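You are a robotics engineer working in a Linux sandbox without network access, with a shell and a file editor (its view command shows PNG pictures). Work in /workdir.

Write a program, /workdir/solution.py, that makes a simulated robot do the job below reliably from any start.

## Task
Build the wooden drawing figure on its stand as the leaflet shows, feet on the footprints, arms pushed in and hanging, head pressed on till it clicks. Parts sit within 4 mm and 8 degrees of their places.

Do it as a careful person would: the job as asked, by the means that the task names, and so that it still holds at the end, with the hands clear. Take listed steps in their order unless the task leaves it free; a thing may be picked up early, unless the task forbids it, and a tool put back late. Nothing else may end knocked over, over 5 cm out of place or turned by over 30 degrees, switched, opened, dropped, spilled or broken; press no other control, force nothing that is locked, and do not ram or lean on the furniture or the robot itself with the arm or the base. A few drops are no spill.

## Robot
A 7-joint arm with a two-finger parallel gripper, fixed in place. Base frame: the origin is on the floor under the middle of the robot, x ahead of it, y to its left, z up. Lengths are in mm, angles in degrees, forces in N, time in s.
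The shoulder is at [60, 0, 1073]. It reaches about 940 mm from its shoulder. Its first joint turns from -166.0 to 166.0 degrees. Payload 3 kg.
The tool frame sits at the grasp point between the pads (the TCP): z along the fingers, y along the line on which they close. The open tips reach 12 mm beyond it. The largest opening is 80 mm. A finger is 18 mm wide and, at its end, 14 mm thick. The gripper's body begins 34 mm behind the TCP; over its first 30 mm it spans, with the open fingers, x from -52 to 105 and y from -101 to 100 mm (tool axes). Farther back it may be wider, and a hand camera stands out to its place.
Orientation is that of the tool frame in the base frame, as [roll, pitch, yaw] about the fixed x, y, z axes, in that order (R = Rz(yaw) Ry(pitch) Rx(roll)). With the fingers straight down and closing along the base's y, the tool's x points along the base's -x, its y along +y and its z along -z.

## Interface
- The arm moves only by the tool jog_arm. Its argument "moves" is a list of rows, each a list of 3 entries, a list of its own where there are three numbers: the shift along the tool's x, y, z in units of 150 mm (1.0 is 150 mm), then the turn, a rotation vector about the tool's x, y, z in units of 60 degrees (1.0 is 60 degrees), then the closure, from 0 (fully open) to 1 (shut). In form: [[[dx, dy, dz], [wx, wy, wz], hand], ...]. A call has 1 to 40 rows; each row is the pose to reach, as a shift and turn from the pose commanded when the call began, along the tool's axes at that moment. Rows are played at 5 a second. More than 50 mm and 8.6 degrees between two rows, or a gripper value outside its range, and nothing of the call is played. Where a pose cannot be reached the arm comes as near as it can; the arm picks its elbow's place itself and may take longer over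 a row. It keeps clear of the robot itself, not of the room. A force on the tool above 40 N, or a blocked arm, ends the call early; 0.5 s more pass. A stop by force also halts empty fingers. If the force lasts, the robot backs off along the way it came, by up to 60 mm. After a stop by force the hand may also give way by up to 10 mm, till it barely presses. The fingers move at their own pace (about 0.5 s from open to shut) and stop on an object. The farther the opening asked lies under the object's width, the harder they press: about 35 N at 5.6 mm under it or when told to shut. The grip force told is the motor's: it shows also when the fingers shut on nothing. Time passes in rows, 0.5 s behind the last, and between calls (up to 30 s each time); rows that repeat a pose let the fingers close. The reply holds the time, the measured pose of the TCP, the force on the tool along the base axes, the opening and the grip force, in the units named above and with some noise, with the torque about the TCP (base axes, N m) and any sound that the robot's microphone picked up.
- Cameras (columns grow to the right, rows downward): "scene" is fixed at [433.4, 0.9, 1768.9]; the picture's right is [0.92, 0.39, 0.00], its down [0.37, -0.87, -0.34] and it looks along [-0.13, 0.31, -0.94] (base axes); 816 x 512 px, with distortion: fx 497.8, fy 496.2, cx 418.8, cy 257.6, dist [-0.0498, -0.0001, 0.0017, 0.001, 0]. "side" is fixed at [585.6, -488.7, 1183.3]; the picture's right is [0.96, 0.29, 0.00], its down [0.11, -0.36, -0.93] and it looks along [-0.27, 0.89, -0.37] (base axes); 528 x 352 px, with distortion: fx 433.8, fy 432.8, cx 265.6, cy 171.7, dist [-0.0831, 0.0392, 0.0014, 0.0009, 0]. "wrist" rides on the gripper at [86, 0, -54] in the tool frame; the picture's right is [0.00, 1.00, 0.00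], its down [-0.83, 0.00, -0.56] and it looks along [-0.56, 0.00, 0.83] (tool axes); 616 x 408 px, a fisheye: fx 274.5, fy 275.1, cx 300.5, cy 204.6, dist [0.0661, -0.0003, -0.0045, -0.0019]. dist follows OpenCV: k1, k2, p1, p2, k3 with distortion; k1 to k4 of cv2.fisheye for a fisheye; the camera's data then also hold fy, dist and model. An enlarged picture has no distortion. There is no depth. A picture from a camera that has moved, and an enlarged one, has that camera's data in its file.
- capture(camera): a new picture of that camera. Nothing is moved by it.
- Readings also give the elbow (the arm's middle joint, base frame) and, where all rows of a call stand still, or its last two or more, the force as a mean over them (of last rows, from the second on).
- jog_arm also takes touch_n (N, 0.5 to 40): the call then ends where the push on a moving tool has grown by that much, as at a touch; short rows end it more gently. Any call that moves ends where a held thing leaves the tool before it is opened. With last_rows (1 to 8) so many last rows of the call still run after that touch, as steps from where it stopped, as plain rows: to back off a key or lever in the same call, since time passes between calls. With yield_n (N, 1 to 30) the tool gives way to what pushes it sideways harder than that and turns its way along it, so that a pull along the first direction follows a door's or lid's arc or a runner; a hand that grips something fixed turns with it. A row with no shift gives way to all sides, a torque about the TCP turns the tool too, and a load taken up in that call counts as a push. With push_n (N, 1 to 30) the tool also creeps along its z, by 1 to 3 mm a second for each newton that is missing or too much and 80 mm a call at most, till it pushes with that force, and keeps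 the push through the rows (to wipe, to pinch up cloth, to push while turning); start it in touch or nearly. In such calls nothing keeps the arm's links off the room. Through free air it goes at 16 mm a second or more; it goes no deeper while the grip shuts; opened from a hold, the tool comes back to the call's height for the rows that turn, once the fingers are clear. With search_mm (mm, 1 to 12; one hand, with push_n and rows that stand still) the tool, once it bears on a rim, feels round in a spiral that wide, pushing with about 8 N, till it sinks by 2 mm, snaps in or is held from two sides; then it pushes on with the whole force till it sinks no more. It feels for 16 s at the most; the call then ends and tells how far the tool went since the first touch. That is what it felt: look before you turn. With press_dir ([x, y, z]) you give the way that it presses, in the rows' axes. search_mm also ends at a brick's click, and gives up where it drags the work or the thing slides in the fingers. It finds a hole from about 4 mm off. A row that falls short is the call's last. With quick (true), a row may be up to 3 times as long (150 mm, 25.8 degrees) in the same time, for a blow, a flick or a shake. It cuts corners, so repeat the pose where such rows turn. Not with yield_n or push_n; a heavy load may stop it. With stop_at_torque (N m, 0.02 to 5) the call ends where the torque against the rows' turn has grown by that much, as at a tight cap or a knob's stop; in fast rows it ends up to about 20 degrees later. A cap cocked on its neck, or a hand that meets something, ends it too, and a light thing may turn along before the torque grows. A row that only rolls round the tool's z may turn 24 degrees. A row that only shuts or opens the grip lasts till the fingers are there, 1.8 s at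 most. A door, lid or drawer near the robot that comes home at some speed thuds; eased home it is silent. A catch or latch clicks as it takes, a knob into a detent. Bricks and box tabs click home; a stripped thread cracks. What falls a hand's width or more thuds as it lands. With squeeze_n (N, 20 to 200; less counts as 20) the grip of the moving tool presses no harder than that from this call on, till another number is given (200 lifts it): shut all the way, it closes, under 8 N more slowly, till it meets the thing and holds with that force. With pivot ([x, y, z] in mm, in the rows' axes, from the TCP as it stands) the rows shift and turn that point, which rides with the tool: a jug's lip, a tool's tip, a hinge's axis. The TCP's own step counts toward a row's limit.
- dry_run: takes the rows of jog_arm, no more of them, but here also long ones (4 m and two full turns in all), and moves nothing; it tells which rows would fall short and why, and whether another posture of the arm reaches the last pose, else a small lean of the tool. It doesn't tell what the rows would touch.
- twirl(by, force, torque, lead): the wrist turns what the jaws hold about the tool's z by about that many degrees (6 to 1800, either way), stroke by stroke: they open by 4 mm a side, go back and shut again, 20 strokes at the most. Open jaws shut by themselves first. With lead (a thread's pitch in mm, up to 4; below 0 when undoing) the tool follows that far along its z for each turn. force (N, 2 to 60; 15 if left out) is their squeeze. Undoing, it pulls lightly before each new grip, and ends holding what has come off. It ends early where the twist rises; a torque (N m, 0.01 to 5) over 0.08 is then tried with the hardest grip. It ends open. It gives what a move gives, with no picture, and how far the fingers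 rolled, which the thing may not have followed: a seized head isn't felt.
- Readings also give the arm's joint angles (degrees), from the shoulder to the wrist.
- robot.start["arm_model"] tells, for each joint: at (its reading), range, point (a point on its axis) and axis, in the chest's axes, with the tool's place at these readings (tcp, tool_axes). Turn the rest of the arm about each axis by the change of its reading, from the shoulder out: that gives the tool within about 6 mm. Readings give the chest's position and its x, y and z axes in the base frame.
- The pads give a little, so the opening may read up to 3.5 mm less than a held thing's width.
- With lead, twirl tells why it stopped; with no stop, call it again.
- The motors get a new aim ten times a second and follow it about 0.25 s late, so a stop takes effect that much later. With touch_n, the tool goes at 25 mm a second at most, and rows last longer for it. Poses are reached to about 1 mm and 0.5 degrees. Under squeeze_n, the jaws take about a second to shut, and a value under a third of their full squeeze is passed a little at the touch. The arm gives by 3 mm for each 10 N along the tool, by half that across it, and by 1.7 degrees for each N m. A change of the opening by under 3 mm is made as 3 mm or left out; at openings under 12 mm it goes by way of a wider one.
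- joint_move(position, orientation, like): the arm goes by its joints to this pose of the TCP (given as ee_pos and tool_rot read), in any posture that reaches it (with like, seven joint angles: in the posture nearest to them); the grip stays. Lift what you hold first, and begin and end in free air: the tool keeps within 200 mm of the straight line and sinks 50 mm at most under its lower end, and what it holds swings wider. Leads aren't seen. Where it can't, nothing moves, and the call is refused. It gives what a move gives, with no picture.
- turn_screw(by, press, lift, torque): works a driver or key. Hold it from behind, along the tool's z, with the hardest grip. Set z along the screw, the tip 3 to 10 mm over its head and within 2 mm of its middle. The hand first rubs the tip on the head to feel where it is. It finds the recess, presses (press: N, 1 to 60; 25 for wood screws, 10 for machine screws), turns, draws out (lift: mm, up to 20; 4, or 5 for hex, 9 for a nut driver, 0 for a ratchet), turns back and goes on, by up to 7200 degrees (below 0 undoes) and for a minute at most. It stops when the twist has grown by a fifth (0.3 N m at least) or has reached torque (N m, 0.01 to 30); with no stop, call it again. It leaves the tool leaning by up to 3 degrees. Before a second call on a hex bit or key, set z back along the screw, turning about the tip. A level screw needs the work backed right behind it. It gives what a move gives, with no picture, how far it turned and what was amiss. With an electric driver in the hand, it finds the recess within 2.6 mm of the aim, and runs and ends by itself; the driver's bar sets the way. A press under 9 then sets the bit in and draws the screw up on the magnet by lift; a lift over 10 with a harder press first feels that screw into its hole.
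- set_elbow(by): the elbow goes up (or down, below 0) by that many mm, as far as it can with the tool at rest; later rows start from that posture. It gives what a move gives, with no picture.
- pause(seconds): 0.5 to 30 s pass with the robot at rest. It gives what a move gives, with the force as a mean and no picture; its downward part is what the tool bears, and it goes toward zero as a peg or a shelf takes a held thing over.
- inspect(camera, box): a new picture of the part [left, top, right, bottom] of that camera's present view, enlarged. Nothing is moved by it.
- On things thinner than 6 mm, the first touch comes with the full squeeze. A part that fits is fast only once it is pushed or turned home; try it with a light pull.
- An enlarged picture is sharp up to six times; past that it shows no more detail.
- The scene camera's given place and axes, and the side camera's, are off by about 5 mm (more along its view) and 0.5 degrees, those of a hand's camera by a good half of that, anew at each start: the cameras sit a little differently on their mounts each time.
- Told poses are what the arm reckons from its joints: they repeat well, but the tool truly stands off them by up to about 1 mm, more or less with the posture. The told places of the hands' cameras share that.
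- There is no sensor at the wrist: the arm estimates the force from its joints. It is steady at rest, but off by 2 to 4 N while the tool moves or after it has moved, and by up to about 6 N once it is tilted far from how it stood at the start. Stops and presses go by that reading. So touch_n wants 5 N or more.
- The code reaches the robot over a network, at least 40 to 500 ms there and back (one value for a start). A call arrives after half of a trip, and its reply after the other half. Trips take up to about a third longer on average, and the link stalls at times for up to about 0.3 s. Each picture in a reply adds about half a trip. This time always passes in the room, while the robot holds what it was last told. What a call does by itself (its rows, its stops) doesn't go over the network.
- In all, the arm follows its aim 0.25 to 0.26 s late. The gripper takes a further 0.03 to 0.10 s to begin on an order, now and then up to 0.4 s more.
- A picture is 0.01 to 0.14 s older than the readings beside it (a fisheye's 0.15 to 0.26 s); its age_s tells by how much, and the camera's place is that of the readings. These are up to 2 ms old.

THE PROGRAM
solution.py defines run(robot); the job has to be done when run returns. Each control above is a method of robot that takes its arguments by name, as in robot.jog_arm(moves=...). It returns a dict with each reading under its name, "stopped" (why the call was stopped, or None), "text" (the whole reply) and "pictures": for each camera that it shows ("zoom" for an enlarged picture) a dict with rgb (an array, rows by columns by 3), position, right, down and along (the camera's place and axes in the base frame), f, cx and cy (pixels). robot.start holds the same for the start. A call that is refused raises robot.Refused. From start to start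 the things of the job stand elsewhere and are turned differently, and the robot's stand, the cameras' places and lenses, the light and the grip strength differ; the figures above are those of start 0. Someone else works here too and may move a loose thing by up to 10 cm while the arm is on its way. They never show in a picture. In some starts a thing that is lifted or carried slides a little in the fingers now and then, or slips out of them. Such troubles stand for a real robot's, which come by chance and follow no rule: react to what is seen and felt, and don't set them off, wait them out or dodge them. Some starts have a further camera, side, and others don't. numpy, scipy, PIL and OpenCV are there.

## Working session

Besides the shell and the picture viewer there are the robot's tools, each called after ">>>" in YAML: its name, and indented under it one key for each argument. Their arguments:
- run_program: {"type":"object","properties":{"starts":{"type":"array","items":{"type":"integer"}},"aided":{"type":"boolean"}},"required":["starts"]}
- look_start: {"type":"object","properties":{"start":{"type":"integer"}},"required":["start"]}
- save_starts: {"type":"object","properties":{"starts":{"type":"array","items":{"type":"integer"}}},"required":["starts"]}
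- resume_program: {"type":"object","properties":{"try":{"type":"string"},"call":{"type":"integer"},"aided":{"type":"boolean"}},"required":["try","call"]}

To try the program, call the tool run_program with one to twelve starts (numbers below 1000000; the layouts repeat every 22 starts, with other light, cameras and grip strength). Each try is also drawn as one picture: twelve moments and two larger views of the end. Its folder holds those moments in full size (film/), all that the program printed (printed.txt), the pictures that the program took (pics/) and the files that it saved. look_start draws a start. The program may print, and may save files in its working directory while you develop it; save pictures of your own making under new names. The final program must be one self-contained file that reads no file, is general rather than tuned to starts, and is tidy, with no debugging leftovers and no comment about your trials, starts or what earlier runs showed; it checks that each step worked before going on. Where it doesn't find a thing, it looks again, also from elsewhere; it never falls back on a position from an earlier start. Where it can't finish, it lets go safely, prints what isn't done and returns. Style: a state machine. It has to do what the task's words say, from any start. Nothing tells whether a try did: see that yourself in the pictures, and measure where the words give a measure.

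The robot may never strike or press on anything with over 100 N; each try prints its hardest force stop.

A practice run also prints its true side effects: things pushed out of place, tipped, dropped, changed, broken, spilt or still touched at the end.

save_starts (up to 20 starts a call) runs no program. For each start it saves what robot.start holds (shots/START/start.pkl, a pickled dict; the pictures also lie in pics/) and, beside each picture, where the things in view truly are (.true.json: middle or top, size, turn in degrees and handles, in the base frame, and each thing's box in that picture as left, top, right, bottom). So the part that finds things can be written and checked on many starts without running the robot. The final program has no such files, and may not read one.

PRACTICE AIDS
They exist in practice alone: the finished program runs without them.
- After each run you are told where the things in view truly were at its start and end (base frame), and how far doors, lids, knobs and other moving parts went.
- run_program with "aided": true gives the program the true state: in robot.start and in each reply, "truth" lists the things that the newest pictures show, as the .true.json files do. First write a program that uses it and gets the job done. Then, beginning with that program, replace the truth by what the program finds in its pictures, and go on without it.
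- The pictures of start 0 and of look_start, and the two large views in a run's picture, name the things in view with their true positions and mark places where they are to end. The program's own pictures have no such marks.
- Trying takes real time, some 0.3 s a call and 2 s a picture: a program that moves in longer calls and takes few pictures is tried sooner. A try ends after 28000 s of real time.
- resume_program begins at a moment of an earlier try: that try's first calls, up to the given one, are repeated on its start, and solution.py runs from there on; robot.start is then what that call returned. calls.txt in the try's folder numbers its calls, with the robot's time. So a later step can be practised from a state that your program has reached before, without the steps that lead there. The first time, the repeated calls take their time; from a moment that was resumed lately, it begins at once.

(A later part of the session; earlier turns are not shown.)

```bash
cd /workdir && cat src/c_vision.py
```

```text
# ---------------------------------------------------------------------------------------------------- pictures

def ramp(x, low, high):
    return np.clip((x - low) / (high - low), 0, 1)


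def colour_traits(rgb):
    """Warmth (red over blue), redness beyond that of the parts' wood, and brightness of balanced colours."""
    red, green, blue = np.moveaxis(np.log(rgb + 14), -1, 0)
    return red - blue, red - green - 0.39 * (red - blue), rgb[..., 1]


def wood(rgb):
    warmth, redness, light = colour_traits(rgb)
    return ramp(warmth, 0.17, 0.31) * ramp(redness, 0.1, 0.055) * ramp(redness, -0.115, -0.07) * ramp(light, 12, 28)


def cream(rgb):
    warmth, redness, light = colour_traits(rgb)
    return ramp(redness, 0.03, -0.02) * ramp(warmth, 0.03, 0.1) * ramp(light, 30, 50)


def brown(rgb):
    return ramp(colour_traits(rgb)[1], 0.015, 0.05)


def green(rgb):
    warmth, redness, _ = colour_traits(rgb)
    return ramp(redness, -0.04, -0.08) * ramp(warmth, 0.2, 0.12)


def grey(rgb):
    warmth, redness, light = colour_traits(rgb)
    return ramp(np.abs(redness), 0.07, 0.04) * ramp(warmth, 0.22, 0.12) * ramp(light, 45, 75)


def dark(rgb):
    warmth, redness, light = colour_traits(rgb)
    return ramp(light, 125, 85) * ramp(warmth, 0.08, 0.0) * ramp(redness, -0.07, -0.04)


def white_balance(rgb, otherwise):
    """Channel gains that make the grey boards neutral, judged from the green table top."""
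    pixels = cv2.blur(rgb, (5, 5))[::4, ::4].reshape(-1, 3) + 1.0
    u, v = np.log(pixels[:, 0] / pixels[:, 1]), np.log(pixels[:, 2] / pixels[:, 1])
    table = (u + v < -0.18) & (u < 0.02) & (pixels[:, 1] > 60) & (pixels[:, 1] < 235)
    if table.mean() < 0.04:
        return otherwise
    return np.exp([-0.145 - np.median(u[table]), 0, -0.09 - np.median(v[table])])


def balanced(rgb, gains):
    """Balanced colours; where bright light has cut off the red, it is made up from green and blue."""
    colours = (rgb * gains).astype(np.float32)
    red = (colours[..., 1] + 14) ** (1 / 0.61) / (colours[..., 2] + 14) ** (0.39 / 0.61) - 14
    colours[..., 0] = np.where(rgb[..., 0] > 243, np.maximum(colours[..., 0], red), colours[..., 0])
    return colours


def camera_pose(picture):
    R = np.column_stack([picture["right"], picture["down"], picture["along"]])
    return pose(picture["position"], Rotation.from_matrix(R).as_matrix())


class View:
    """A picture without distortion, with its camera's pose; `covered` marks where the hand is in the way."""

    def __init__(self, picture, gains):
        rgb, self.f = picture["rgb"], picture["f"]
        self.centre = np.array([picture["cx"], picture["cy"]], float)
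        self.size = np.array(rgb.shape[1::-1])
        if any(picture.get("dist", ())):
            K = np.array([[self.f, 0, self.centre[0]], [0, picture["fy"], self.centre[1]], [0, 0, 1]])
            plain = np.array([[self.f, 0, self.centre[0]], [0, self.f, self.centre[1]], [0, 0, 1]])
            rgb = cv2.undistort(rgb, K, np.array(picture["dist"], float), None, plain)
        self.gains = white_balance(rgb, gains)
        self.rgb = cv2.GaussianBlur(balanced(rgb, self.gains), (0, 0), 0.8)
        self.told = self.T = camera_pose(picture)
        self.covered = np.zeros(rgb.shape[:2], bool)
        self.maps = {}

    def colour_map(self, colour):
        """How much each pixel has this colour; not a number where it tells nothing."""
        if colour not in self.maps:
            self.maps[colour] = np.where(self.covered, np.nan, colour(self.rgb)).astype(np.float32)
        return self.maps[colour]

    def project(self, points):
        local = (np.asarray(points) - self.T[:3, 3]) @ self.T[:3, :3]
        return self.f * local[..., :2] / np.maximum(local[..., 2:], 5) + self.centre

    def sample(self, image, pixels, outside):
        """The image's values at these pixels."""
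        column, row = np.moveaxis(np.rint(pixels).astype(int), -1, 0)
        within = (column >= 0) & (row >= 0) & (column < self.size[0]) & (row < self.size[1])
        return np.where(within, image[row * within, column * within], outside)

    def on_plane(self, pixels, height):
        rays = np.column_stack([(pixels - self.centre) / self.f, np.ones(len(pixels))]) @ self.T[:3, :3].T
        return self.T[:3, 3] + rays * ((height - self.T[2, 3]) / np.minimum(rays[:, 2:], -1e-3))

    def scale(self, point):
        """Pixels for each mm at this point."""
        return self.f / max((point - self.T[:3, 3]) @ self.T[:3, 2], 5)

    def silhouette(self, pieces, grow=0):
        mask = np.zeros(self.covered.shape, np.uint8)
        for piece in pieces:
            if ((piece - self.T[:3, 3]) @ self.T[:3, 2]).max() > 5:
                hull = cv2.convexHull(np.rint(np.clip(self.project(piece), -2e4, 2e4) * 8).astype(np.int32))
                cv2.fillConvexPoly(mask, hull, 1, shift=3)
        if grow:
            mask = cv2.dilate(mask, cv2.getStructuringElement(cv2.MORPH_ELLIPSE, (2 * grow + 1,) * 2))
        return mask > 0

    def outline(self, pieces, step):
        """Points on the outline of a body, with their pixels and outward normals in the picture."""
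        found, polygons = [], []
        for number, piece in enumerate(pieces):
            pixels = self.project(piece)
            hull = cv2.convexHull(pixels.astype(np.float32), returnPoints=False)[:, 0]
            if len(hull) < 3:
                continue
            sides = pixels[np.roll(hull, -1)] - pixels[hull]
            lengths = np.linalg.norm(sides, axis=1) + 1e-9
            normals = sides[:, ::-1] * [1, -1] / lengths[:, None]
            ends = np.cumsum(lengths)
            stations = np.arange(step / 2, min(ends[-1], 1500 * step), step)
            side = np.searchsorted(ends, stations)
            back = ((ends[side] - stations) / lengths[side])[:, None]
            points = piece[hull[side]] * back + piece[np.roll(hull, -1)[side]] * (1 - back)
            found.append(np.column_stack([points, normals[side], np.full(len(side), number)]))
            polygons.append((number, normals, np.sum(normals * pixels[hull], 1)))
        found = np.vstack(found + [np.zeros((0, 6))])
        points, normals, owner = found[:, :3], found[:, 3:5], found[:, 5]
        pixels = self.project(points)
        free = np.ones(len(points), bool)
        for number, sides, offsets in polygons:
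            free &= (owner == number) | (((pixels + normals) @ sides.T - offsets).max(1) > 0)
        return points[free], pixels[free], normals[free]

    def edges(self, pixels, normals, reach, colour):
        """Along each normal, the offset to the likeliest edge of a body of this colour, and how clear it is."""
        steps = np.arange(-reach - 4, reach + 5)
        line = (pixels[:, None] + steps[:, None] * normals[:, None]).astype(np.float32)
        rgb = cv2.remap(self.rgb, line[..., 0], line[..., 1], cv2.INTER_LINEAR, borderMode=cv2.BORDER_REPLICATE)
        likeness, level = colour(rgb), np.log(rgb + 30)
        i, rows = np.arange(4, len(steps) - 4), np.arange(len(pixels))
        jump = level[:, i + 1] - level[:, i - 1]
        change = np.linalg.norm(jump - 0.6 * jump.mean(2, keepdims=True), axis=2)
        inner, outer = (likeness[:, i - 2] + likeness[:, i - 3]) / 2, (likeness[:, i + 3] + likeness[:, i + 4]) / 2
        clear = inner * (1 - 0.8 * outer) * change / (change + 0.06)
        best = np.argmax(clear * np.exp(-0.5 * (steps[i] / reach) ** 2), 1)
        at = i[best]
        first, last = rgb[rows, at - 3], rgb[rows, at + 3]
        span = (first - last)[:, None]
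        share = np.sum((rgb[rows[:, None], at[:, None] + np.arange(-2, 3)] - last[:, None]) * span, 2)
        share = np.clip(share / (np.sum(span ** 2, 2) + 1e-6), 0, 1)
        return steps[at] - 2.5 + share.sum(1), clear[rows, best]

    def match(self, pieces, reach, colour, hidden, step):
        """Outline points that can be seen, their normals, the offsets to the edges and the edges' clearness."""
        points, pixels, normals = self.outline(pieces, step)
        seen = ~(self.sample(hidden, pixels - 3 * normals, True) | self.sample(hidden, pixels + 3 * normals, True))
        if not seen.any():
            return points[seen], normals[seen], np.zeros(0), np.zeros(0)
        return (points[seen], normals[seen]) + self.edges(pixels[seen], normals[seen], reach, colour)

    def pull(self, points, normals):
        """How many pixels each point moves along its normal for each mm that it moves in the room."""
        local = (points - self.T[:3, 3]) @ self.T[:3, :3]
        slope = np.column_stack([normals, -np.sum(normals * local[:, :2], 1) / local[:, 2]])
        return (slope * (self.f / local[:, 2:])) @ self.T[:3, :3].T


def doubt(along, about, R=np.eye(3)):
    """The weight of a guess of a pose that is this many mm and degrees unsure, along and about the axes R."""
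    weight = np.zeros((6, 6))
    weight[:3, :3] = R @ np.diag(np.ones(3) / np.square(along)) @ R.T
    weight[3:, 3:] = R @ np.diag(np.ones(3) / np.square(about)) @ R.T
    return weight


@dataclass
class Fit:
    T: np.ndarray
    support: float
    seen: int


def edge_equations(view, pieces, about, reach, colour, hidden, step):
    """One row for each outline point: how it moves with the body (6 numbers), its offset from the edge, the edge's
    clearness, and the offsets that count as usual and as right."""
    scale = view.scale(about)
    span = int(np.clip(reach * scale, 3, 70))
    points, normals, offsets, clear = view.match(pieces, span, colour, hidden, step)
    pull, ones = view.pull(points, normals), np.ones(len(points))
    return np.column_stack([pull, np.radians(np.cross(points - about, pull)), offsets, clear,
                            ones * max(0.7, span / 5), ones * max(1.5, 0.3 * scale)])


def robust_move(rows, weight, away):
    """The move that best meets the rows and a guess, heeding stray rows little, and which rows it meets."""
    J, (offsets, clear, spread, tolerance) = rows[:, :-4], rows[:, -4:].T
    move = np.zeros(len(away))
    for widen in (3, 2, 1.4, 1, 1):
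        trust = ramp(clear, 0.05, 0.45) / (1 + ((offsets - J @ move) / (spread * widen)) ** 2) ** 1.5
        trust = trust / (2 * spread) ** 2
        move = np.linalg.solve((J.T * trust) @ J + weight, (J.T * trust) @ offsets - weight @ away)
    return move, (np.abs(offsets - J @ move) < tolerance) & (clear > 0.08)


def fit_pose(views, pieces, guess, weight, reaches, colour=wood, hidden=None, step=5):
    """Moves a body from a guess till its outline lies on the edges in the views, sought within `reaches` (mm).

    The result's support is the share of the visible outline that found an edge.
    """
    hidden = hidden or [view.covered for view in views]
    corners = np.vstack(pieces)
    middle = (corners.min(0) + corners.max(0)) / 2
    T, agreed = guess, np.zeros(0)
    for reach in reaches:
        about, placed = apply(T, middle), [apply(T, p) for p in pieces]
        rows = np.vstack([edge_equations(view, placed, about, reach, colour, mask, step)
                          for view, mask in zip(views, hidden)])
        away = np.r_[about - apply(guess, middle), rotation_vector(T[:3, :3] @ guess[:3, :3].T)]
        move, agreed = robust_move(rows, weight, away)
        T = moved(turn(move[3:], 1, about) @ T, move[:3])
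    return Fit(T, float(agreed.mean()) if len(agreed) else 0.0, len(agreed))


def fit_mount(views, stand):
    """How the hand camera truly sits on its mount, from views of the footprints; with the fit of the stand.

    The unknowns are the stand's move, the mount's error and, for each view, how far the arm stands off its readings.
    """
    spread = np.r_[50, 50, 50, 0.01, 0.01, 50, 2.5, 2.5, 4, 0.35, 0.35, 0.35, np.full(3 * len(views), 0.5)]
    error = np.zeros(len(spread))
    for reach in (10, 8, 6, 4, 2, 1, 0.6, 0.6):
        mount, about, rows = moved(turn(error[9:12], 1), error[6:9]), stand[:3, 3], []
        for view, stray, own in zip(views, error[12:].reshape(-1, 3), np.eye(len(views))):
            view.T = moved(view.told @ mount, stray)
            body = edge_equations(view, [apply(stand, p) for p in FOOTPRINTS], about, reach, cream, view.covered, 6)
            pull, R = body[:, :3], view.T[:3, :3]
            swing = body[:, 3:6] + np.radians(np.cross(about - view.T[:3, 3], pull))
            rows.append(np.column_stack([body[:, :6], -pull @ R, -swing @ R, np.kron(own, -pull), body[:, 6:]]))
        move, agreed = robust_move(np.vstack(rows), np.diag(spread ** -2), error)
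        stand = moved(turn(move[3:6], 1, about) @ stand, move[:3])
        error[6:] += move[6:]
    return mount, Fit(stand, float(agreed.mean()) if len(agreed) else 0.0, len(agreed))
```

```bash
cd /workdir && cat src/d_find.py
```

```text
# ---------------------------------------------------------------------------------------------------- finding things

class Field:
    """How much the cells of a block of the room show a colour in the views: 1 fully, -1 not at all, 0 unseen.

    In a strict field a cell must show the colour in all views that tell, and two must tell.
    """

    def __init__(self, views, centre, radius, reach, cell, strict=False):
        self.views, self.cell, self.strict = views, cell, strict
        count = math.ceil((radius + reach) / cell) + 1
        self.side = 2 * count + 1
        self.cells = grid(*[np.arange(-count, count + 1) * cell] * 2) + centre[:2]
        self.inner = np.linalg.norm(self.cells - centre[:2], axis=1) <= radius
        self.layers = {}

    def layer(self, colour, height):
        level = round(height / self.cell * 2) if not self.strict else 2 * round(height / self.cell)
        if (colour, level) not in self.layers:
            points = np.column_stack([self.cells, np.full(len(self.cells), level * self.cell / 2)])
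            values = np.array([v.sample(v.colour_map(colour), v.project(points), np.nan) for v in self.views])
            telling = np.sum(~np.isnan(values), 0)
            value = np.fmin.reduce(values, 0) if self.strict else np.nansum(values, 0) / np.maximum(telling, 1)
            self.layers[colour, level] = np.where(telling > self.strict, 2 * value - 1, 0).astype(np.float32)
        return self.layers[colour, level]

    def score(self, probes, T, places):
        """The weighted agreement with probes (points, colour, weight) of a body at T, shifted onto each place."""
        total = np.zeros(len(places), np.float32)
        for points, colour, weight in probes:
            for x, y, z in apply(T, points):
                offset = round(x / self.cell) * self.side + round(y / self.cell)
                total += self.layer(colour, z)[places + offset] * (weight / len(points))
        return total

    def search(self, probes, attitudes, where, least, count=1, apart=20):
        """The best poses with a score of `least` or more, from the attitudes shifted onto the cells `where`."""
        places = np.flatnonzero(where & self.inner)
        scores = np.array([self.score(probes, T, places) for T in attitudes])
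        found = []
        while len(found) < count and scores.size and scores.max() >= least:
            which, place = np.unravel_index(scores.argmax(), scores.shape)
            found.append(moved(attitudes[which], np.r_[self.cells[places[place]], 0]))
            alike = [np.trace(T[:3, :3].T @ attitudes[which][:3, :3]) > 1.5 or apart > 100 for T in attitudes]
            near = np.linalg.norm(self.cells[places] - self.cells[places[place]], axis=1) < apart
            scores[np.ix_(alike, near)] = -np.inf
        return found


def headings(height, step, span=360):
    return [shift(z=height) @ turn(Z, yaw) for yaw in np.arange(0, span, step)]


def standing_doubt(along, about):
    return doubt((along, along, 0.5), (0.05, 0.05, about))


def some(points, count):
    return points[np.random.default_rng(0).permutation(len(points))[:count]]


def find_stand(views, table_height, centre, radius):
    """The stand, as a brown disc with two pale footprints on the green table; or None."""
    field = Field(views, centre, radius, 100, 5)
    prints = grid((-17, 17), (-30, -20, -10, 0, 8), (0,))
    probes = [(lathe((0, 48), (0, 63))[::3], brown, 0.4), (prints, brown, -0.3), (lathe((-22, 95))[::2], green, 0.3)]
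    top = table_height + 22
    discs = field.score(probes[::2], shift(z=top), np.flatnonzero(field.inner))
    likely = np.zeros(len(field.cells), bool)
    likely[field.inner] = discs > max(0.3, discs.max() - 0.15)
    for T in field.search(probes, headings(top, 8), likely, 0.5):
        disc = fit_pose(views, SHAPES["stand"].pieces[:1], T, standing_doubt(6, 0.1), (10, 5, 3), brown)
        fits = [fit_pose(views, FOOTPRINTS, disc.T @ turn(Z, yaw), standing_doubt(1.5, 8), (4, 3, 2), cream)
                for yaw in (0, 180)]
        return Thing("stand", max(fits, key=lambda fit: fit.support).T)
    return None


def find_leaflet(views, table_height, centre):
    """The leaflet, as a pale leaning sheet with green table before it and at both sides; or None."""
    field = Field(views, centre, 450, 330, 10)
    top = SHAPES["leaflet"].pieces[0][-1] * [0, 1, 1]
    face = np.vstack([grid((-195, -100, 0, 100, 195), (0,), (0,)) + top * share for share in (0.05, 0.25, 0.5)])
    probes = [(face, green, -0.2), (face, grey, 0.2), (grid(np.linspace(-190, 190, 9), (-18,), (0,)), green, 0.3),
              (grid((-235, 235), (-10, 15, 40), (0,)), green, 0.3)]
    for T in field.search(probes, headings(table_height, 4), np.abs(field.layer(green, table_height)) < 1.1, 0.55):
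        fit = fit_pose(views, SHAPES["leaflet"].pieces, T, standing_doubt(15, 4), (20, 10, 5, 3), grey, step=10)
        return Thing("leaflet", fit.T)
    return None


def find_boards(views, table_height, centre, radius, leaflet):
    """The grey boards that the parts are laid out on."""
    field = Field(views, centre, radius, 230, 10)
    rim = np.array([p for p in grid(np.linspace(-1, 1, 5), np.linspace(-1, 1, 5), (0,)) if np.abs(p).max() == 1])
    probes = [(np.vstack([rim * [115, 135, 0], rim * [60, 70, 0]]), grey, 0.55), (rim * [146, 166, 0], grey, -0.25),
              (rim * [146, 166, 0], green, 0.2)]
    before_leaflet = (field.cells - leaflet.T[:2, 3]) @ leaflet.T[:2, 1] < 0
    poses = field.search(probes, headings(table_height + 9, 4, 180), before_leaflet, 0.55, 2, 250)
    return [Thing("board", fit_pose(views, SHAPES["board"].pieces, T, standing_doubt(15, 5), (20, 10, 4, 2), grey,
                                    step=10).T) for T in poses]


def find_hanger(views, board):
    """The dark T that stands on one of the boards; or None."""
    shape = SHAPES["hanger"]
    field = Field(views, board.T[:3, 3], 190, 50, 5, strict=True)
    core = np.vstack([grid((0,), (0,), np.arange(40, 150, 10)), grid(np.arange(-24, 25, 8), (-5, 5), (140,))])
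    probes = [(core, dark, 0.6), (some(shape.around[shape.around[:, 2] > 90], 40), dark, -0.4)]
    height = board.T[2, 3]
    for T in field.search(probes, headings(height, 15, 180), field.layer(dark, height + 140) > -0.5, 0.35):
        return Thing("hanger", fit_pose(views, shape.pieces, T, standing_doubt(6, 10), (8, 4, 2, 1), dark).T)
    return None


class TableTop:
    """Where the table is."""

    def __init__(self, views, table_height, centre, things):
        field = Field(views, centre, 900, 0, 8)
        self.corner, self.cell = field.cells[0], field.cell
        top = field.layer(green, table_height) > 0
        for thing in things:
            local = apply(invert(thing.T), np.column_stack([field.cells, np.zeros(len(top))]))
            top |= np.all(np.abs(local[:, :2]) < thing.shape.high[:2], 1)
        top = ndimage.binary_opening(top.reshape(field.side, -1))
        top = ndimage.binary_fill_holes(ndimage.binary_closing(top, iterations=3))
        self.inland = (ndimage.distance_transform_edt(top) - ndimage.distance_transform_edt(~top)) * self.cell

    def depth(self, points):
        """How far within the table's edge points lie."""
        index = np.rint((points[:, :2] - self.corner) / self.cell).astype(int)
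        return self.inland[tuple(np.clip(index, 0, len(self.inland) - 1).T)]


def parts_map(view, room):
    """Where a view shows the parts' wood; not a number where they would be hidden or like what is behind them."""
    likeness = wood(view.rgb)
    pixels = grid(*[np.arange(0, n, 4) + 1.5 for n in view.size[::-1]])[:, ::-1]
    beside = room.table.depth(view.on_plane(pixels, room.table_height)) < 10
    beside = cv2.resize(beside.reshape(-(-view.size[::-1] // 4)).astype(np.uint8), view.size, None, 0, 0, 0) > 0
    woody = beside | view.silhouette(room.leaflet.pieces + room.stand.pieces, 3)
    woody |= view.silhouette([piece for part in room.built.values() for piece in part.pieces], 3)
    hiding = view.silhouette(room.hanger.pieces, 2) if room.hanger else False
    return np.where(view.covered | (woody & (likeness > 0.1)) | (hiding & (likeness < 0.5)), np.nan, likeness)


def resting_attitudes(kind, up, step, height):
    """The part at rest in this way on a top of this height, at all headings, with its middle over the origin."""
    shape = SHAPES[kind]
    T = pose(R=axes(up, X if abs(unit(up)[0]) < 0.4 else Z).T)
    middle = apply(T, shape.middle)
    T = moved(T, [-middle[0], -middle[1], -apply(T, shape.corners)[:, 2].min()])
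    return [heading_pose @ T for heading_pose in headings(height, step)]


def hiding_masks(views, thing, others):
    """For each view, where the hand or things nearer to the camera hide this thing."""
    masks = []
    for view in views:
        camera = view.T[:3, 3]
        nearer = [o for o in others if np.linalg.norm(o.middle - camera) < np.linalg.norm(thing.middle - camera)]
        masks.append(view.covered | view.silhouette([piece for o in nearer for piece in o.pieces], 2))
    return masks


def wood_share(views, thing):
    """How much of a part's silhouettes shows wood."""
    values = np.concatenate([view.colour_map(wood)[view.silhouette(thing.pieces)] for view in views])
    values = values[~np.isnan(values)]
    return values.mean() if len(values) else 0.0


def overlap(a, b):
    return np.mean(b.shape.distance(apply(invert(b.T) @ a.T, some(a.shape.inside, 150)))[0] < 0)


def find_parts(views, room, centre, radius, wanted):
    """The loose parts round a place, at most so many of each kind as `wanted` lists, and the wood left unexplained.

    The room is carved down to the cells that are wood in all views. Each way of resting that fits there is moved
    onto the pictures' edges, and those that meet them best are kept.
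    """
    for view in views:
        view.maps[wood] = parts_map(view, room)
    field = Field(views, centre, radius, 95, 3, strict=True)
    heights = room.table_height + np.arange(6, 130, 3)
    solid = np.array([field.layer(wood, z) > 0.2 for z in heights]) & (room.table.depth(field.cells) > -25)
    where = ndimage.binary_dilation(solid[:14].any(0).reshape(field.side, -1), iterations=2).ravel()
    hanger = [room.hanger] if room.hanger else []
    tops = {room.table_height, room.table_height + 9}
    if np.linalg.norm(room.stand.T[:2, 3] - centre[:2]) < radius:
        tops.add(room.stand.T[2, 3])
    candidates = []
    for kind in set(wanted):
        shape = SHAPES[kind]
        probes = [(some(shape.inside, 50), wood, 0.65), (some(shape.around, 40), wood, -0.35)]
        for up, step in RESTING[kind]:
            attitudes = [T for top in tops for T in resting_attitudes(kind, up, step, top)]
            for T in field.search(probes, attitudes, where, 0.3, 5):
                part = Thing(kind, T)
                hidden = hiding_masks(views, part, hanger)
                fit = fit_pose(views, shape.pieces, T, doubt(5, 12), (7, 4, 2, 1), hidden=hidden, step=4)
                part.T = fit.T
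                if fit.support > 0.4 and abs(np.min(part.corners[:, 2] - room.ground(part.corners))) < 6:
                    candidates.append((fit.support + wood_share(views, part), part))
    parts = []
    for quality, part in sorted(candidates, key=lambda c: -c[0]):
        room_left = sum(other.kind == part.kind for other in parts) < wanted.count(part.kind)
        if quality > 1.35 and room_left and all(max(overlap(part, o), overlap(o, part)) < 0.15 for o in parts):
            part.quality = quality
            parts.append(part)
    for part in parts:
        hidden = hiding_masks(views, part, parts + hanger)
        part.T = fit_pose(views, part.shape.pieces, part.T, doubt(3, 6), (2, 1), hidden=hidden, step=3).T
    level, cell = np.nonzero(ndimage.binary_erosion(solid.reshape(len(solid), field.side, -1)).reshape(solid.shape))
    left = np.column_stack([field.cells[cell], heights[level]])
    for thing in parts + list(room.built.values()) + room.fixtures():
        left = left[cKDTree(thing.skin).query(left)[0] > 22]
    return parts, left
```

```bash
cd /workdir && cat src/e_room.py src/f_hand.py
```

```text
# ---------------------------------------------------------------------------------------------------- the room

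def hand_boxes(gap, margin):
    """The hand as boxes (low and high corners in the tool frame), grown by `margin` safety margins.

    The fingers come first, then the body, the box at its back, the camera, the flange, its handle and its lead.
    """
    y = gap / 2
    finger = np.array([[-9, y, -8, 9, y + 14, 11.4, 2], [-10, y + 1, -21, 10, y + 21, -8, 2.5],
                       [-11, y + 1, -34, 11, y + 27, -21, 3]])
    boxes = np.vstack([finger, finger[:, [0, 4, 2, 3, 1, 5, 6]] * [1, -1, 1, 1, -1, 1, 1],
                       [[-21, -103, -102, 21, 103, -34, 5], [-32, -50, -102, 32, 50, -76, 5],
                        [-53, -18, -82, 0, 18, -39, 5], [0, -18, -102, 112, 18, -40, 5],
                        [-45, -45, -165, 45, 45, -100, 6], [-66, -72, -150, 0, 0, -106, 4],
                        [-8, 0, -128, 8, 103, -100, 4]]])
    return boxes[:, :3] - margin * boxes[:, 6:], boxes[:, 3:6] + margin * boxes[:, 6:]


def hand_pieces(gap, margin=1):
    corners = box((0, 0, 0), (1, 1, 1))
    return [low + corners * (high - low) for low, high in zip(*hand_boxes(gap, margin))]


class Cloud:
    """Points on things, sorted into cells so that only those near the hand need be looked at."""

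    def __init__(self, points, cell=12):
        _, first, self.cell_of = np.unique(points // cell, axis=0, return_index=True, return_inverse=True)
        self.points, self.span = points.T.astype(np.float32), 1.5 * cell
        self.samples = self.points[:, first]

    def from_hand(self, tools, gap, margin=1):
        """For each tool pose, how far the hand stays from the points (about, 30 at most; below 0 it hits one)."""
        low, high = (corner.astype(np.float32).T[..., None] for corner in hand_boxes(gap, margin))
        middle, half = (low + high) / 2, (high - low) / 2

        def distances(tool, points):
            x, y, z = np.abs((tool[:3, :3].T @ (points - tool[:3, 3:]))[:, None] - middle) - half
            return np.maximum(np.maximum(x, y), z).min(0)

        nearest = []
        for tool in np.reshape(tools, (-1, 4, 4)).astype(np.float32):
            cells = np.flatnonzero(np.abs(self.samples - tool[:3, 3:]).max(0) < 230)
            rough = distances(tool, self.samples[:, cells])
            bound = rough.min(initial=30)
            if bound >= 0:
                near = np.zeros(self.samples.shape[1], bool)
                near[cells[rough < bound + self.span]] = True
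                bound = distances(tool, self.points[:, near[self.cell_of.ravel()]]).min(initial=30)
            nearest.append(bound)
        return np.array(nearest, float)


class Room:
    """What is known of the table and the things on it."""

    def __init__(self):
        self.table_height = NOMINAL_TABLE_HEIGHT
        self.table = None
        self.stand = self.leaflet = self.hanger = None
        self.boards, self.loose, self.built = [], [], {}
        self.clutter = np.zeros((0, 3))

    def fixtures(self):
        return [thing for thing in (self.stand, self.leaflet, self.hanger) if thing]

    def parts(self):
        return self.loose + list(self.built.values())

    def ground(self, points):
        """The height of what lies under each point: table, board or stand."""
        height = np.full(points.shape[:-1], float(self.table_height))
        for board in self.boards:
            within = np.all(np.abs(apply(invert(board.T), points)[..., :2]) < board.shape.high[:2] + 2, -1)
            height[within] = board.T[2, 3]
        if self.stand:
            within = np.linalg.norm(points[..., :2] - self.stand.T[:2, 3], axis=-1) < self.stand.shape.high[0] + 2
            height[within] = self.stand.T[2, 3]
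        return height

    def headroom(self, points):
        """How far points are above the ground and before the wall; till the leaflet is seen, above all things."""
        if not self.leaflet:
            return points[..., 2] - self.table_height - TALLEST_THING
        before_wall = self.leaflet.shape.high[1] - apply(invert(self.leaflet.T), points)[..., 1]
        return np.minimum(points[..., 2] - self.ground(points), before_wall)

    def obstacles(self, without=None):
        pins = [apply(board.T, BOARD_PINS) for board in self.boards
                if not self.hanger or np.linalg.norm(self.hanger.T[:3, 3] - board.T[:3, 3]) > 200]
        things = [thing.skin for thing in self.fixtures() + self.parts() if thing is not without]
        return np.vstack([self.clutter] + pins + things)

    def drawn(self, name):
        """A slot's pose as the leaflet shows it."""
        return self.stand.T @ SLOTS[name].T

    def seat(self, slot):
        """A slot's pose on its carriers as they were last seen."""
        T = self.drawn(slot.name)
        if not slot.carriers:
            return T
        if slot.kind == "arm":
            return self.built["chest block"].T @ invert(self.drawn("chest block")) @ T
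        tips = [Z * self.built[name].shape.high[2] for name in slot.carriers]
        seen = np.array([apply(self.built[name].T, tip) for name, tip in zip(slot.carriers, tips)])
        drawn = np.array([apply(self.drawn(name), tip) for name, tip in zip(slot.carriers, tips)])
        twist = azimuth_of((seen[-1] - seen[0]) @ T[:3, :3]) if len(tips) > 1 else 0
        return moved(T @ turn(Z, twist), np.mean(seen - drawn, 0))

    def with_built(self, part, slot):
        """The room as it will be once this loose part is in that slot."""
        room = copy.copy(self)
        room.loose = [other for other in self.loose if other is not part]
        room.built = {**self.built, slot.name: Thing(slot.kind, self.seat(slot))}
        return room


class Clearance:
    """Tells how near the robot comes to the room's things, leaving one of them out."""

    def __init__(self, room, chain, without=None):
        self.room, self.chain = room, chain
        points = np.vstack([room.obstacles(without), np.zeros(3)])
        self.cloud, self.tree = Cloud(points), cKDTree(points)

    def of_hand(self, tools, gaps):
        """The hand's distance from things at these poses and openings; -1 where it would touch the ground or wall."""
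        tools = np.reshape(tools, (-1, 4, 4))
        gaps, distance = np.broadcast_to(gaps, len(tools)), np.full(len(tools), -1.0)
        for gap in np.unique(gaps):
            rows = np.flatnonzero(gaps == gap)
            rows = rows[self.room.headroom(apply(tools[rows], np.vstack(hand_pieces(gap)))).min(1) >= 0]
            distance[rows] = self.cloud.from_hand(tools[rows], gap)
        return distance

    def of_load(self, poses, shape):
        """The distance from things of a carried part at these poses."""
        points = apply(np.reshape(poses, (-1, 4, 4)), shape.skin[::3])
        return np.minimum(self.tree.query(points, distance_upper_bound=60)[0].min(1), 60) - 2

    def of_links(self, q):
        """The distance from things of the wrist and the forearm, taken as balls."""
        tools, joints, directions = self.chain.forward(q)
        elbow, wrist, hinge = joints[:, 3], joints[:, 4], directions[:, 5]
        balls = [(apply(tools, [[0, 0, z]])[:, 0], 55) for z in (-190, -245)]
        balls += [(wrist + side * hinge, 66) for side in (-65, 0, 65)]
        balls += [(wrist + share * (elbow - wrist), 95) for share in (0.25, 0.5, 0.75, 1)]
        return np.min([np.minimum(self.tree.query(centre)[0], self.room.headroom(centre)) - radius
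                       for centre, radius in balls], 0)


# ---------------------------------------------------------------------------------------------------- the robot

class Trouble(Exception):
    """A step went otherwise than planned."""


class Hand:
    """Moves the robot's tool, takes pictures with its camera and keeps its latest readings."""

    def __init__(self, robot):
        self.robot, self.chain = robot, Chain(robot.start)
        self.heard, self.closure, self.holding = [], 0.0, False
        self.note(robot.start)
        self.aim = self.at
        self.lens = robot.start["pictures"]["wrist"]
        self.camera = invert(self.at) @ camera_pose(self.lens)
        self.mount, self.gains = np.eye(4), np.ones(3)

    def note(self, reply):
        self.at = pose(reply["ee_pos"], Rotation.from_euler("xyz", reply["tool_rot"], degrees=True).as_matrix())
        self.q, self.gap = np.array(reply["joint angles"], float), reply["finger_gap"]
        self.stopped = reply.get("stopped")
        self.heard.append(str(reply.get("heard", "")))

    def order(self, control, aim, **arguments):
        try:
            self.note(control(**arguments))
        except self.robot.Refused as refusal:
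            raise Trouble(f"the robot refused a move: {refusal}") from refusal
        self.aim = self.at if self.stopped else aim
        if self.holding and self.gap < 3:
            raise Trouble("the part slipped out of the fingers")

    def slide(self, goal, step=40, touch=None, pivot=(0, 0, 0)):
        """Goes straight to a pose. With `touch` (N), tells whether a touch ended the move."""
        change = invert(self.aim) @ goal
        way, twist = apply(change, pivot) - pivot, rotation_vector(change[:3, :3])
        count = int(np.clip(max(np.linalg.norm(change[:3, 3]) / step, np.linalg.norm(twist) / 6) + 1, 1, 40))
        rows = [[list(way * i / count / 150), list(twist * i / count / 60), self.closure] for i in range(1, count + 1)]
        options = {"touch_n": touch} if touch else {}
        if any(pivot):
            options["pivot"] = list(pivot)
        self.order(self.robot.jog_arm, goal, moves=rows, **options)
        if self.stopped and not touch:
            raise Trouble(f"the arm was stopped: {self.stopped}")
        return bool(self.stopped)

    def swing(self, goal, q):
        """Goes to a pose by the joints."""
        angles = Rotation.from_matrix(goal[:3, :3]).as_euler("xyz", degrees=True)
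        self.order(self.robot.joint_move, goal, position=list(goal[:3, 3]), orientation=list(angles), like=list(q))
        if self.stopped:
            raise Trouble(f"the arm was stopped: {self.stopped}")

    def stay(self, **options):
        self.order(self.robot.jog_arm, self.aim, moves=[[[0, 0, 0], [0, 0, 0], self.closure]] * 2, **options)

    def set_gap(self, gap):
        self.holding, self.closure = False, float(np.clip(1 - gap / 80, 0, 1))
        self.stay()

    def feel_for_hole(self, force):
        """Presses down and feels round in a spiral till the held part sinks."""
        self.stay(push_n=force, search_mm=4, press_dir=list(-self.aim[2, :3]))
        self.aim = self.at

    def wait(self, seconds):
        self.order(self.robot.pause, self.aim, seconds=seconds)

    def viewpoint(self, target, azimuth, elevation, distance, lead=8):
        """The tool pose that sees the target from there, `lead` degrees off the picture's middle, clear of the jaws."""
        place = target + distance * turn(np.cross(heading(azimuth), Z), elevation)[:3, :3] @ heading(azimuth)
        along = -turn(np.cross(heading(azimuth), Z), elevation - lead)[:3, :3] @ heading(azimuth)
        return pose(place, axes(along, heading(azimuth - 90))) @ invert(self.camera)

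    def photograph(self, points):
        """An enlarged picture of the hand camera that takes in these points."""
        local = apply(invert(self.at @ self.camera), points)
        off_axis = np.hypot(local[:, 0], local[:, 1]) + 1e-9
        angle = np.arctan2(off_axis, local[:, 2])
        radius = self.lens["f"] * angle * (1 + self.lens["dist"][0] * angle ** 2)
        size = np.array(self.lens["rgb"].shape[1::-1])
        pixels = np.clip(local[:, :2] * (radius / off_axis)[:, None] + [self.lens["cx"], self.lens["cy"]], 0, size)
        half = int(np.clip(np.ptp(pixels, axis=0).max() / 2 + 8, 50, size[1] / 2 - 4))
        middle = np.clip((pixels.min(0) + pixels.max(0)) / 2, half, size - half).astype(int)
        reply = self.robot.inspect(camera="wrist", box=[int(n) for n in (*(middle - half), *(middle + half))])
        view = View(reply["pictures"]["zoom"], self.gains)
        self.gains, view.T = view.gains, view.told @ self.mount
        view.covered = view.silhouette([apply(self.at, p) for p in hand_pieces(self.gap, 0.5)[:7]], 2)
        return view


class Pilot:
    """Takes the hand through free air, on the lowest way that keeps it and its load clear of all things."""

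    def __init__(self, hand, room):
        self.hand, self.room, self.chain = hand, room, hand.chain
        self.load = None

    def clearance(self):
        return Clearance(self.room, self.chain)

    def free_space(self, clearance, tools, q):
        space = np.minimum(clearance.of_hand(tools, self.hand.gap), clearance.of_links(q))
        if self.load:
            poses = tools @ self.load.T
            above = self.room.headroom(apply(poses, self.load.shape.corners)).min(1)
            space = np.minimum(space, np.minimum(clearance.of_load(poses, self.load.shape), above))
        return space

    def leg(self, start, q_start, goal, q_goal):
        """Tool poses and joint angles along a straight line of the joints."""
        count = int(max(np.abs(q_goal - q_start).max() / 1.5, 3))
        share = np.linspace(0, 1, count + 1)[:, None]
        q = q_start + share * (q_goal - q_start)
        tools = self.chain.forward(q)[0]
        tools[:, :3, 3] += (1 - share) * (start - tools[0])[:3, 3] + share * (goal - tools[-1])[:3, 3]
        tools[-1] = goal
        return tools, q

    def route(self, goal, q_goal):
        """The legs of a clear way to the goal, or None."""
        clearance, ends = self.clearance(), np.array([self.hand.at, goal])
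        q_ends = np.array([self.hand.q, q_goal])
        space_at_ends = self.free_space(clearance, ends, q_ends)
        if space_at_ends[1] < 0:
            return None
        low, high = np.sort(ends[:, 2, 3])
        for level in np.r_[np.arange(low, high - 20, 45), high + np.array([0, 25, 50, 80, 120, 170, 230, 300, 380])]:
            raised = np.array([moved(T, Z * max(0, level - T[2, 3])) for T in ends])
            q_raised, reached = self.chain.solve(raised, q_ends, ease=False, steps=20)
            if not reached.all():
                continue
            stops = [(ends[0], q_ends[0])]
            stops += [(raised[i], q_raised[i]) for i in (0, 1) if level > ends[i, 2, 3] + 1] + [(goal, q_goal)]
            legs = [self.leg(*a, *b) for a, b in zip(stops, stops[1:])]
            tools, q = (np.concatenate(column) for column in zip(*legs))
            from_ends = np.linalg.norm(tools[:, None, :3, 3] - ends[:, :3, 3], axis=2)
            wanted = np.minimum(TRANSIT_MARGIN, (space_at_ends - 1.5 + 0.1 * from_ends).min(1))
            if np.all(self.free_space(clearance, tools, q) >= wanted):
                return legs
        return None

    def travel(self, *goals):
        """Goes to the first of these poses that can be reached, and tells whether there was one."""
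        for goal in goals:
            (q,), (strain,) = self.chain.postures(goal, near=self.hand.q)
            legs = self.route(goal, q) if np.isfinite(strain) else None
            if legs:
                for tools, q in legs:
                    pieces = math.ceil(len(q) / 30)
                    for i in np.linspace(0, len(q) - 1, pieces + 1)[1:].astype(int):
                        self.hand.swing(tools[i], q[i])
                return True
        return False

    def look(self, points, azimuth, elevation, distance):
        """A picture of the points from about that direction, or None where the hand can't get there."""
        target = (points.min(0) + points.max(0)) / 2
        options = [(0, 0, 1), (0, 8, 1), (15, 0, 1), (-15, 0, 1), (0, 8, 1.25), (0, -10, 1), (30, 0, 1), (-30, 0, 1)]
        poses = [self.hand.viewpoint(target, azimuth + a, elevation + e, distance * d) for a, e, d in options]
        return self.hand.photograph(points) if self.travel(*poses) else None
```

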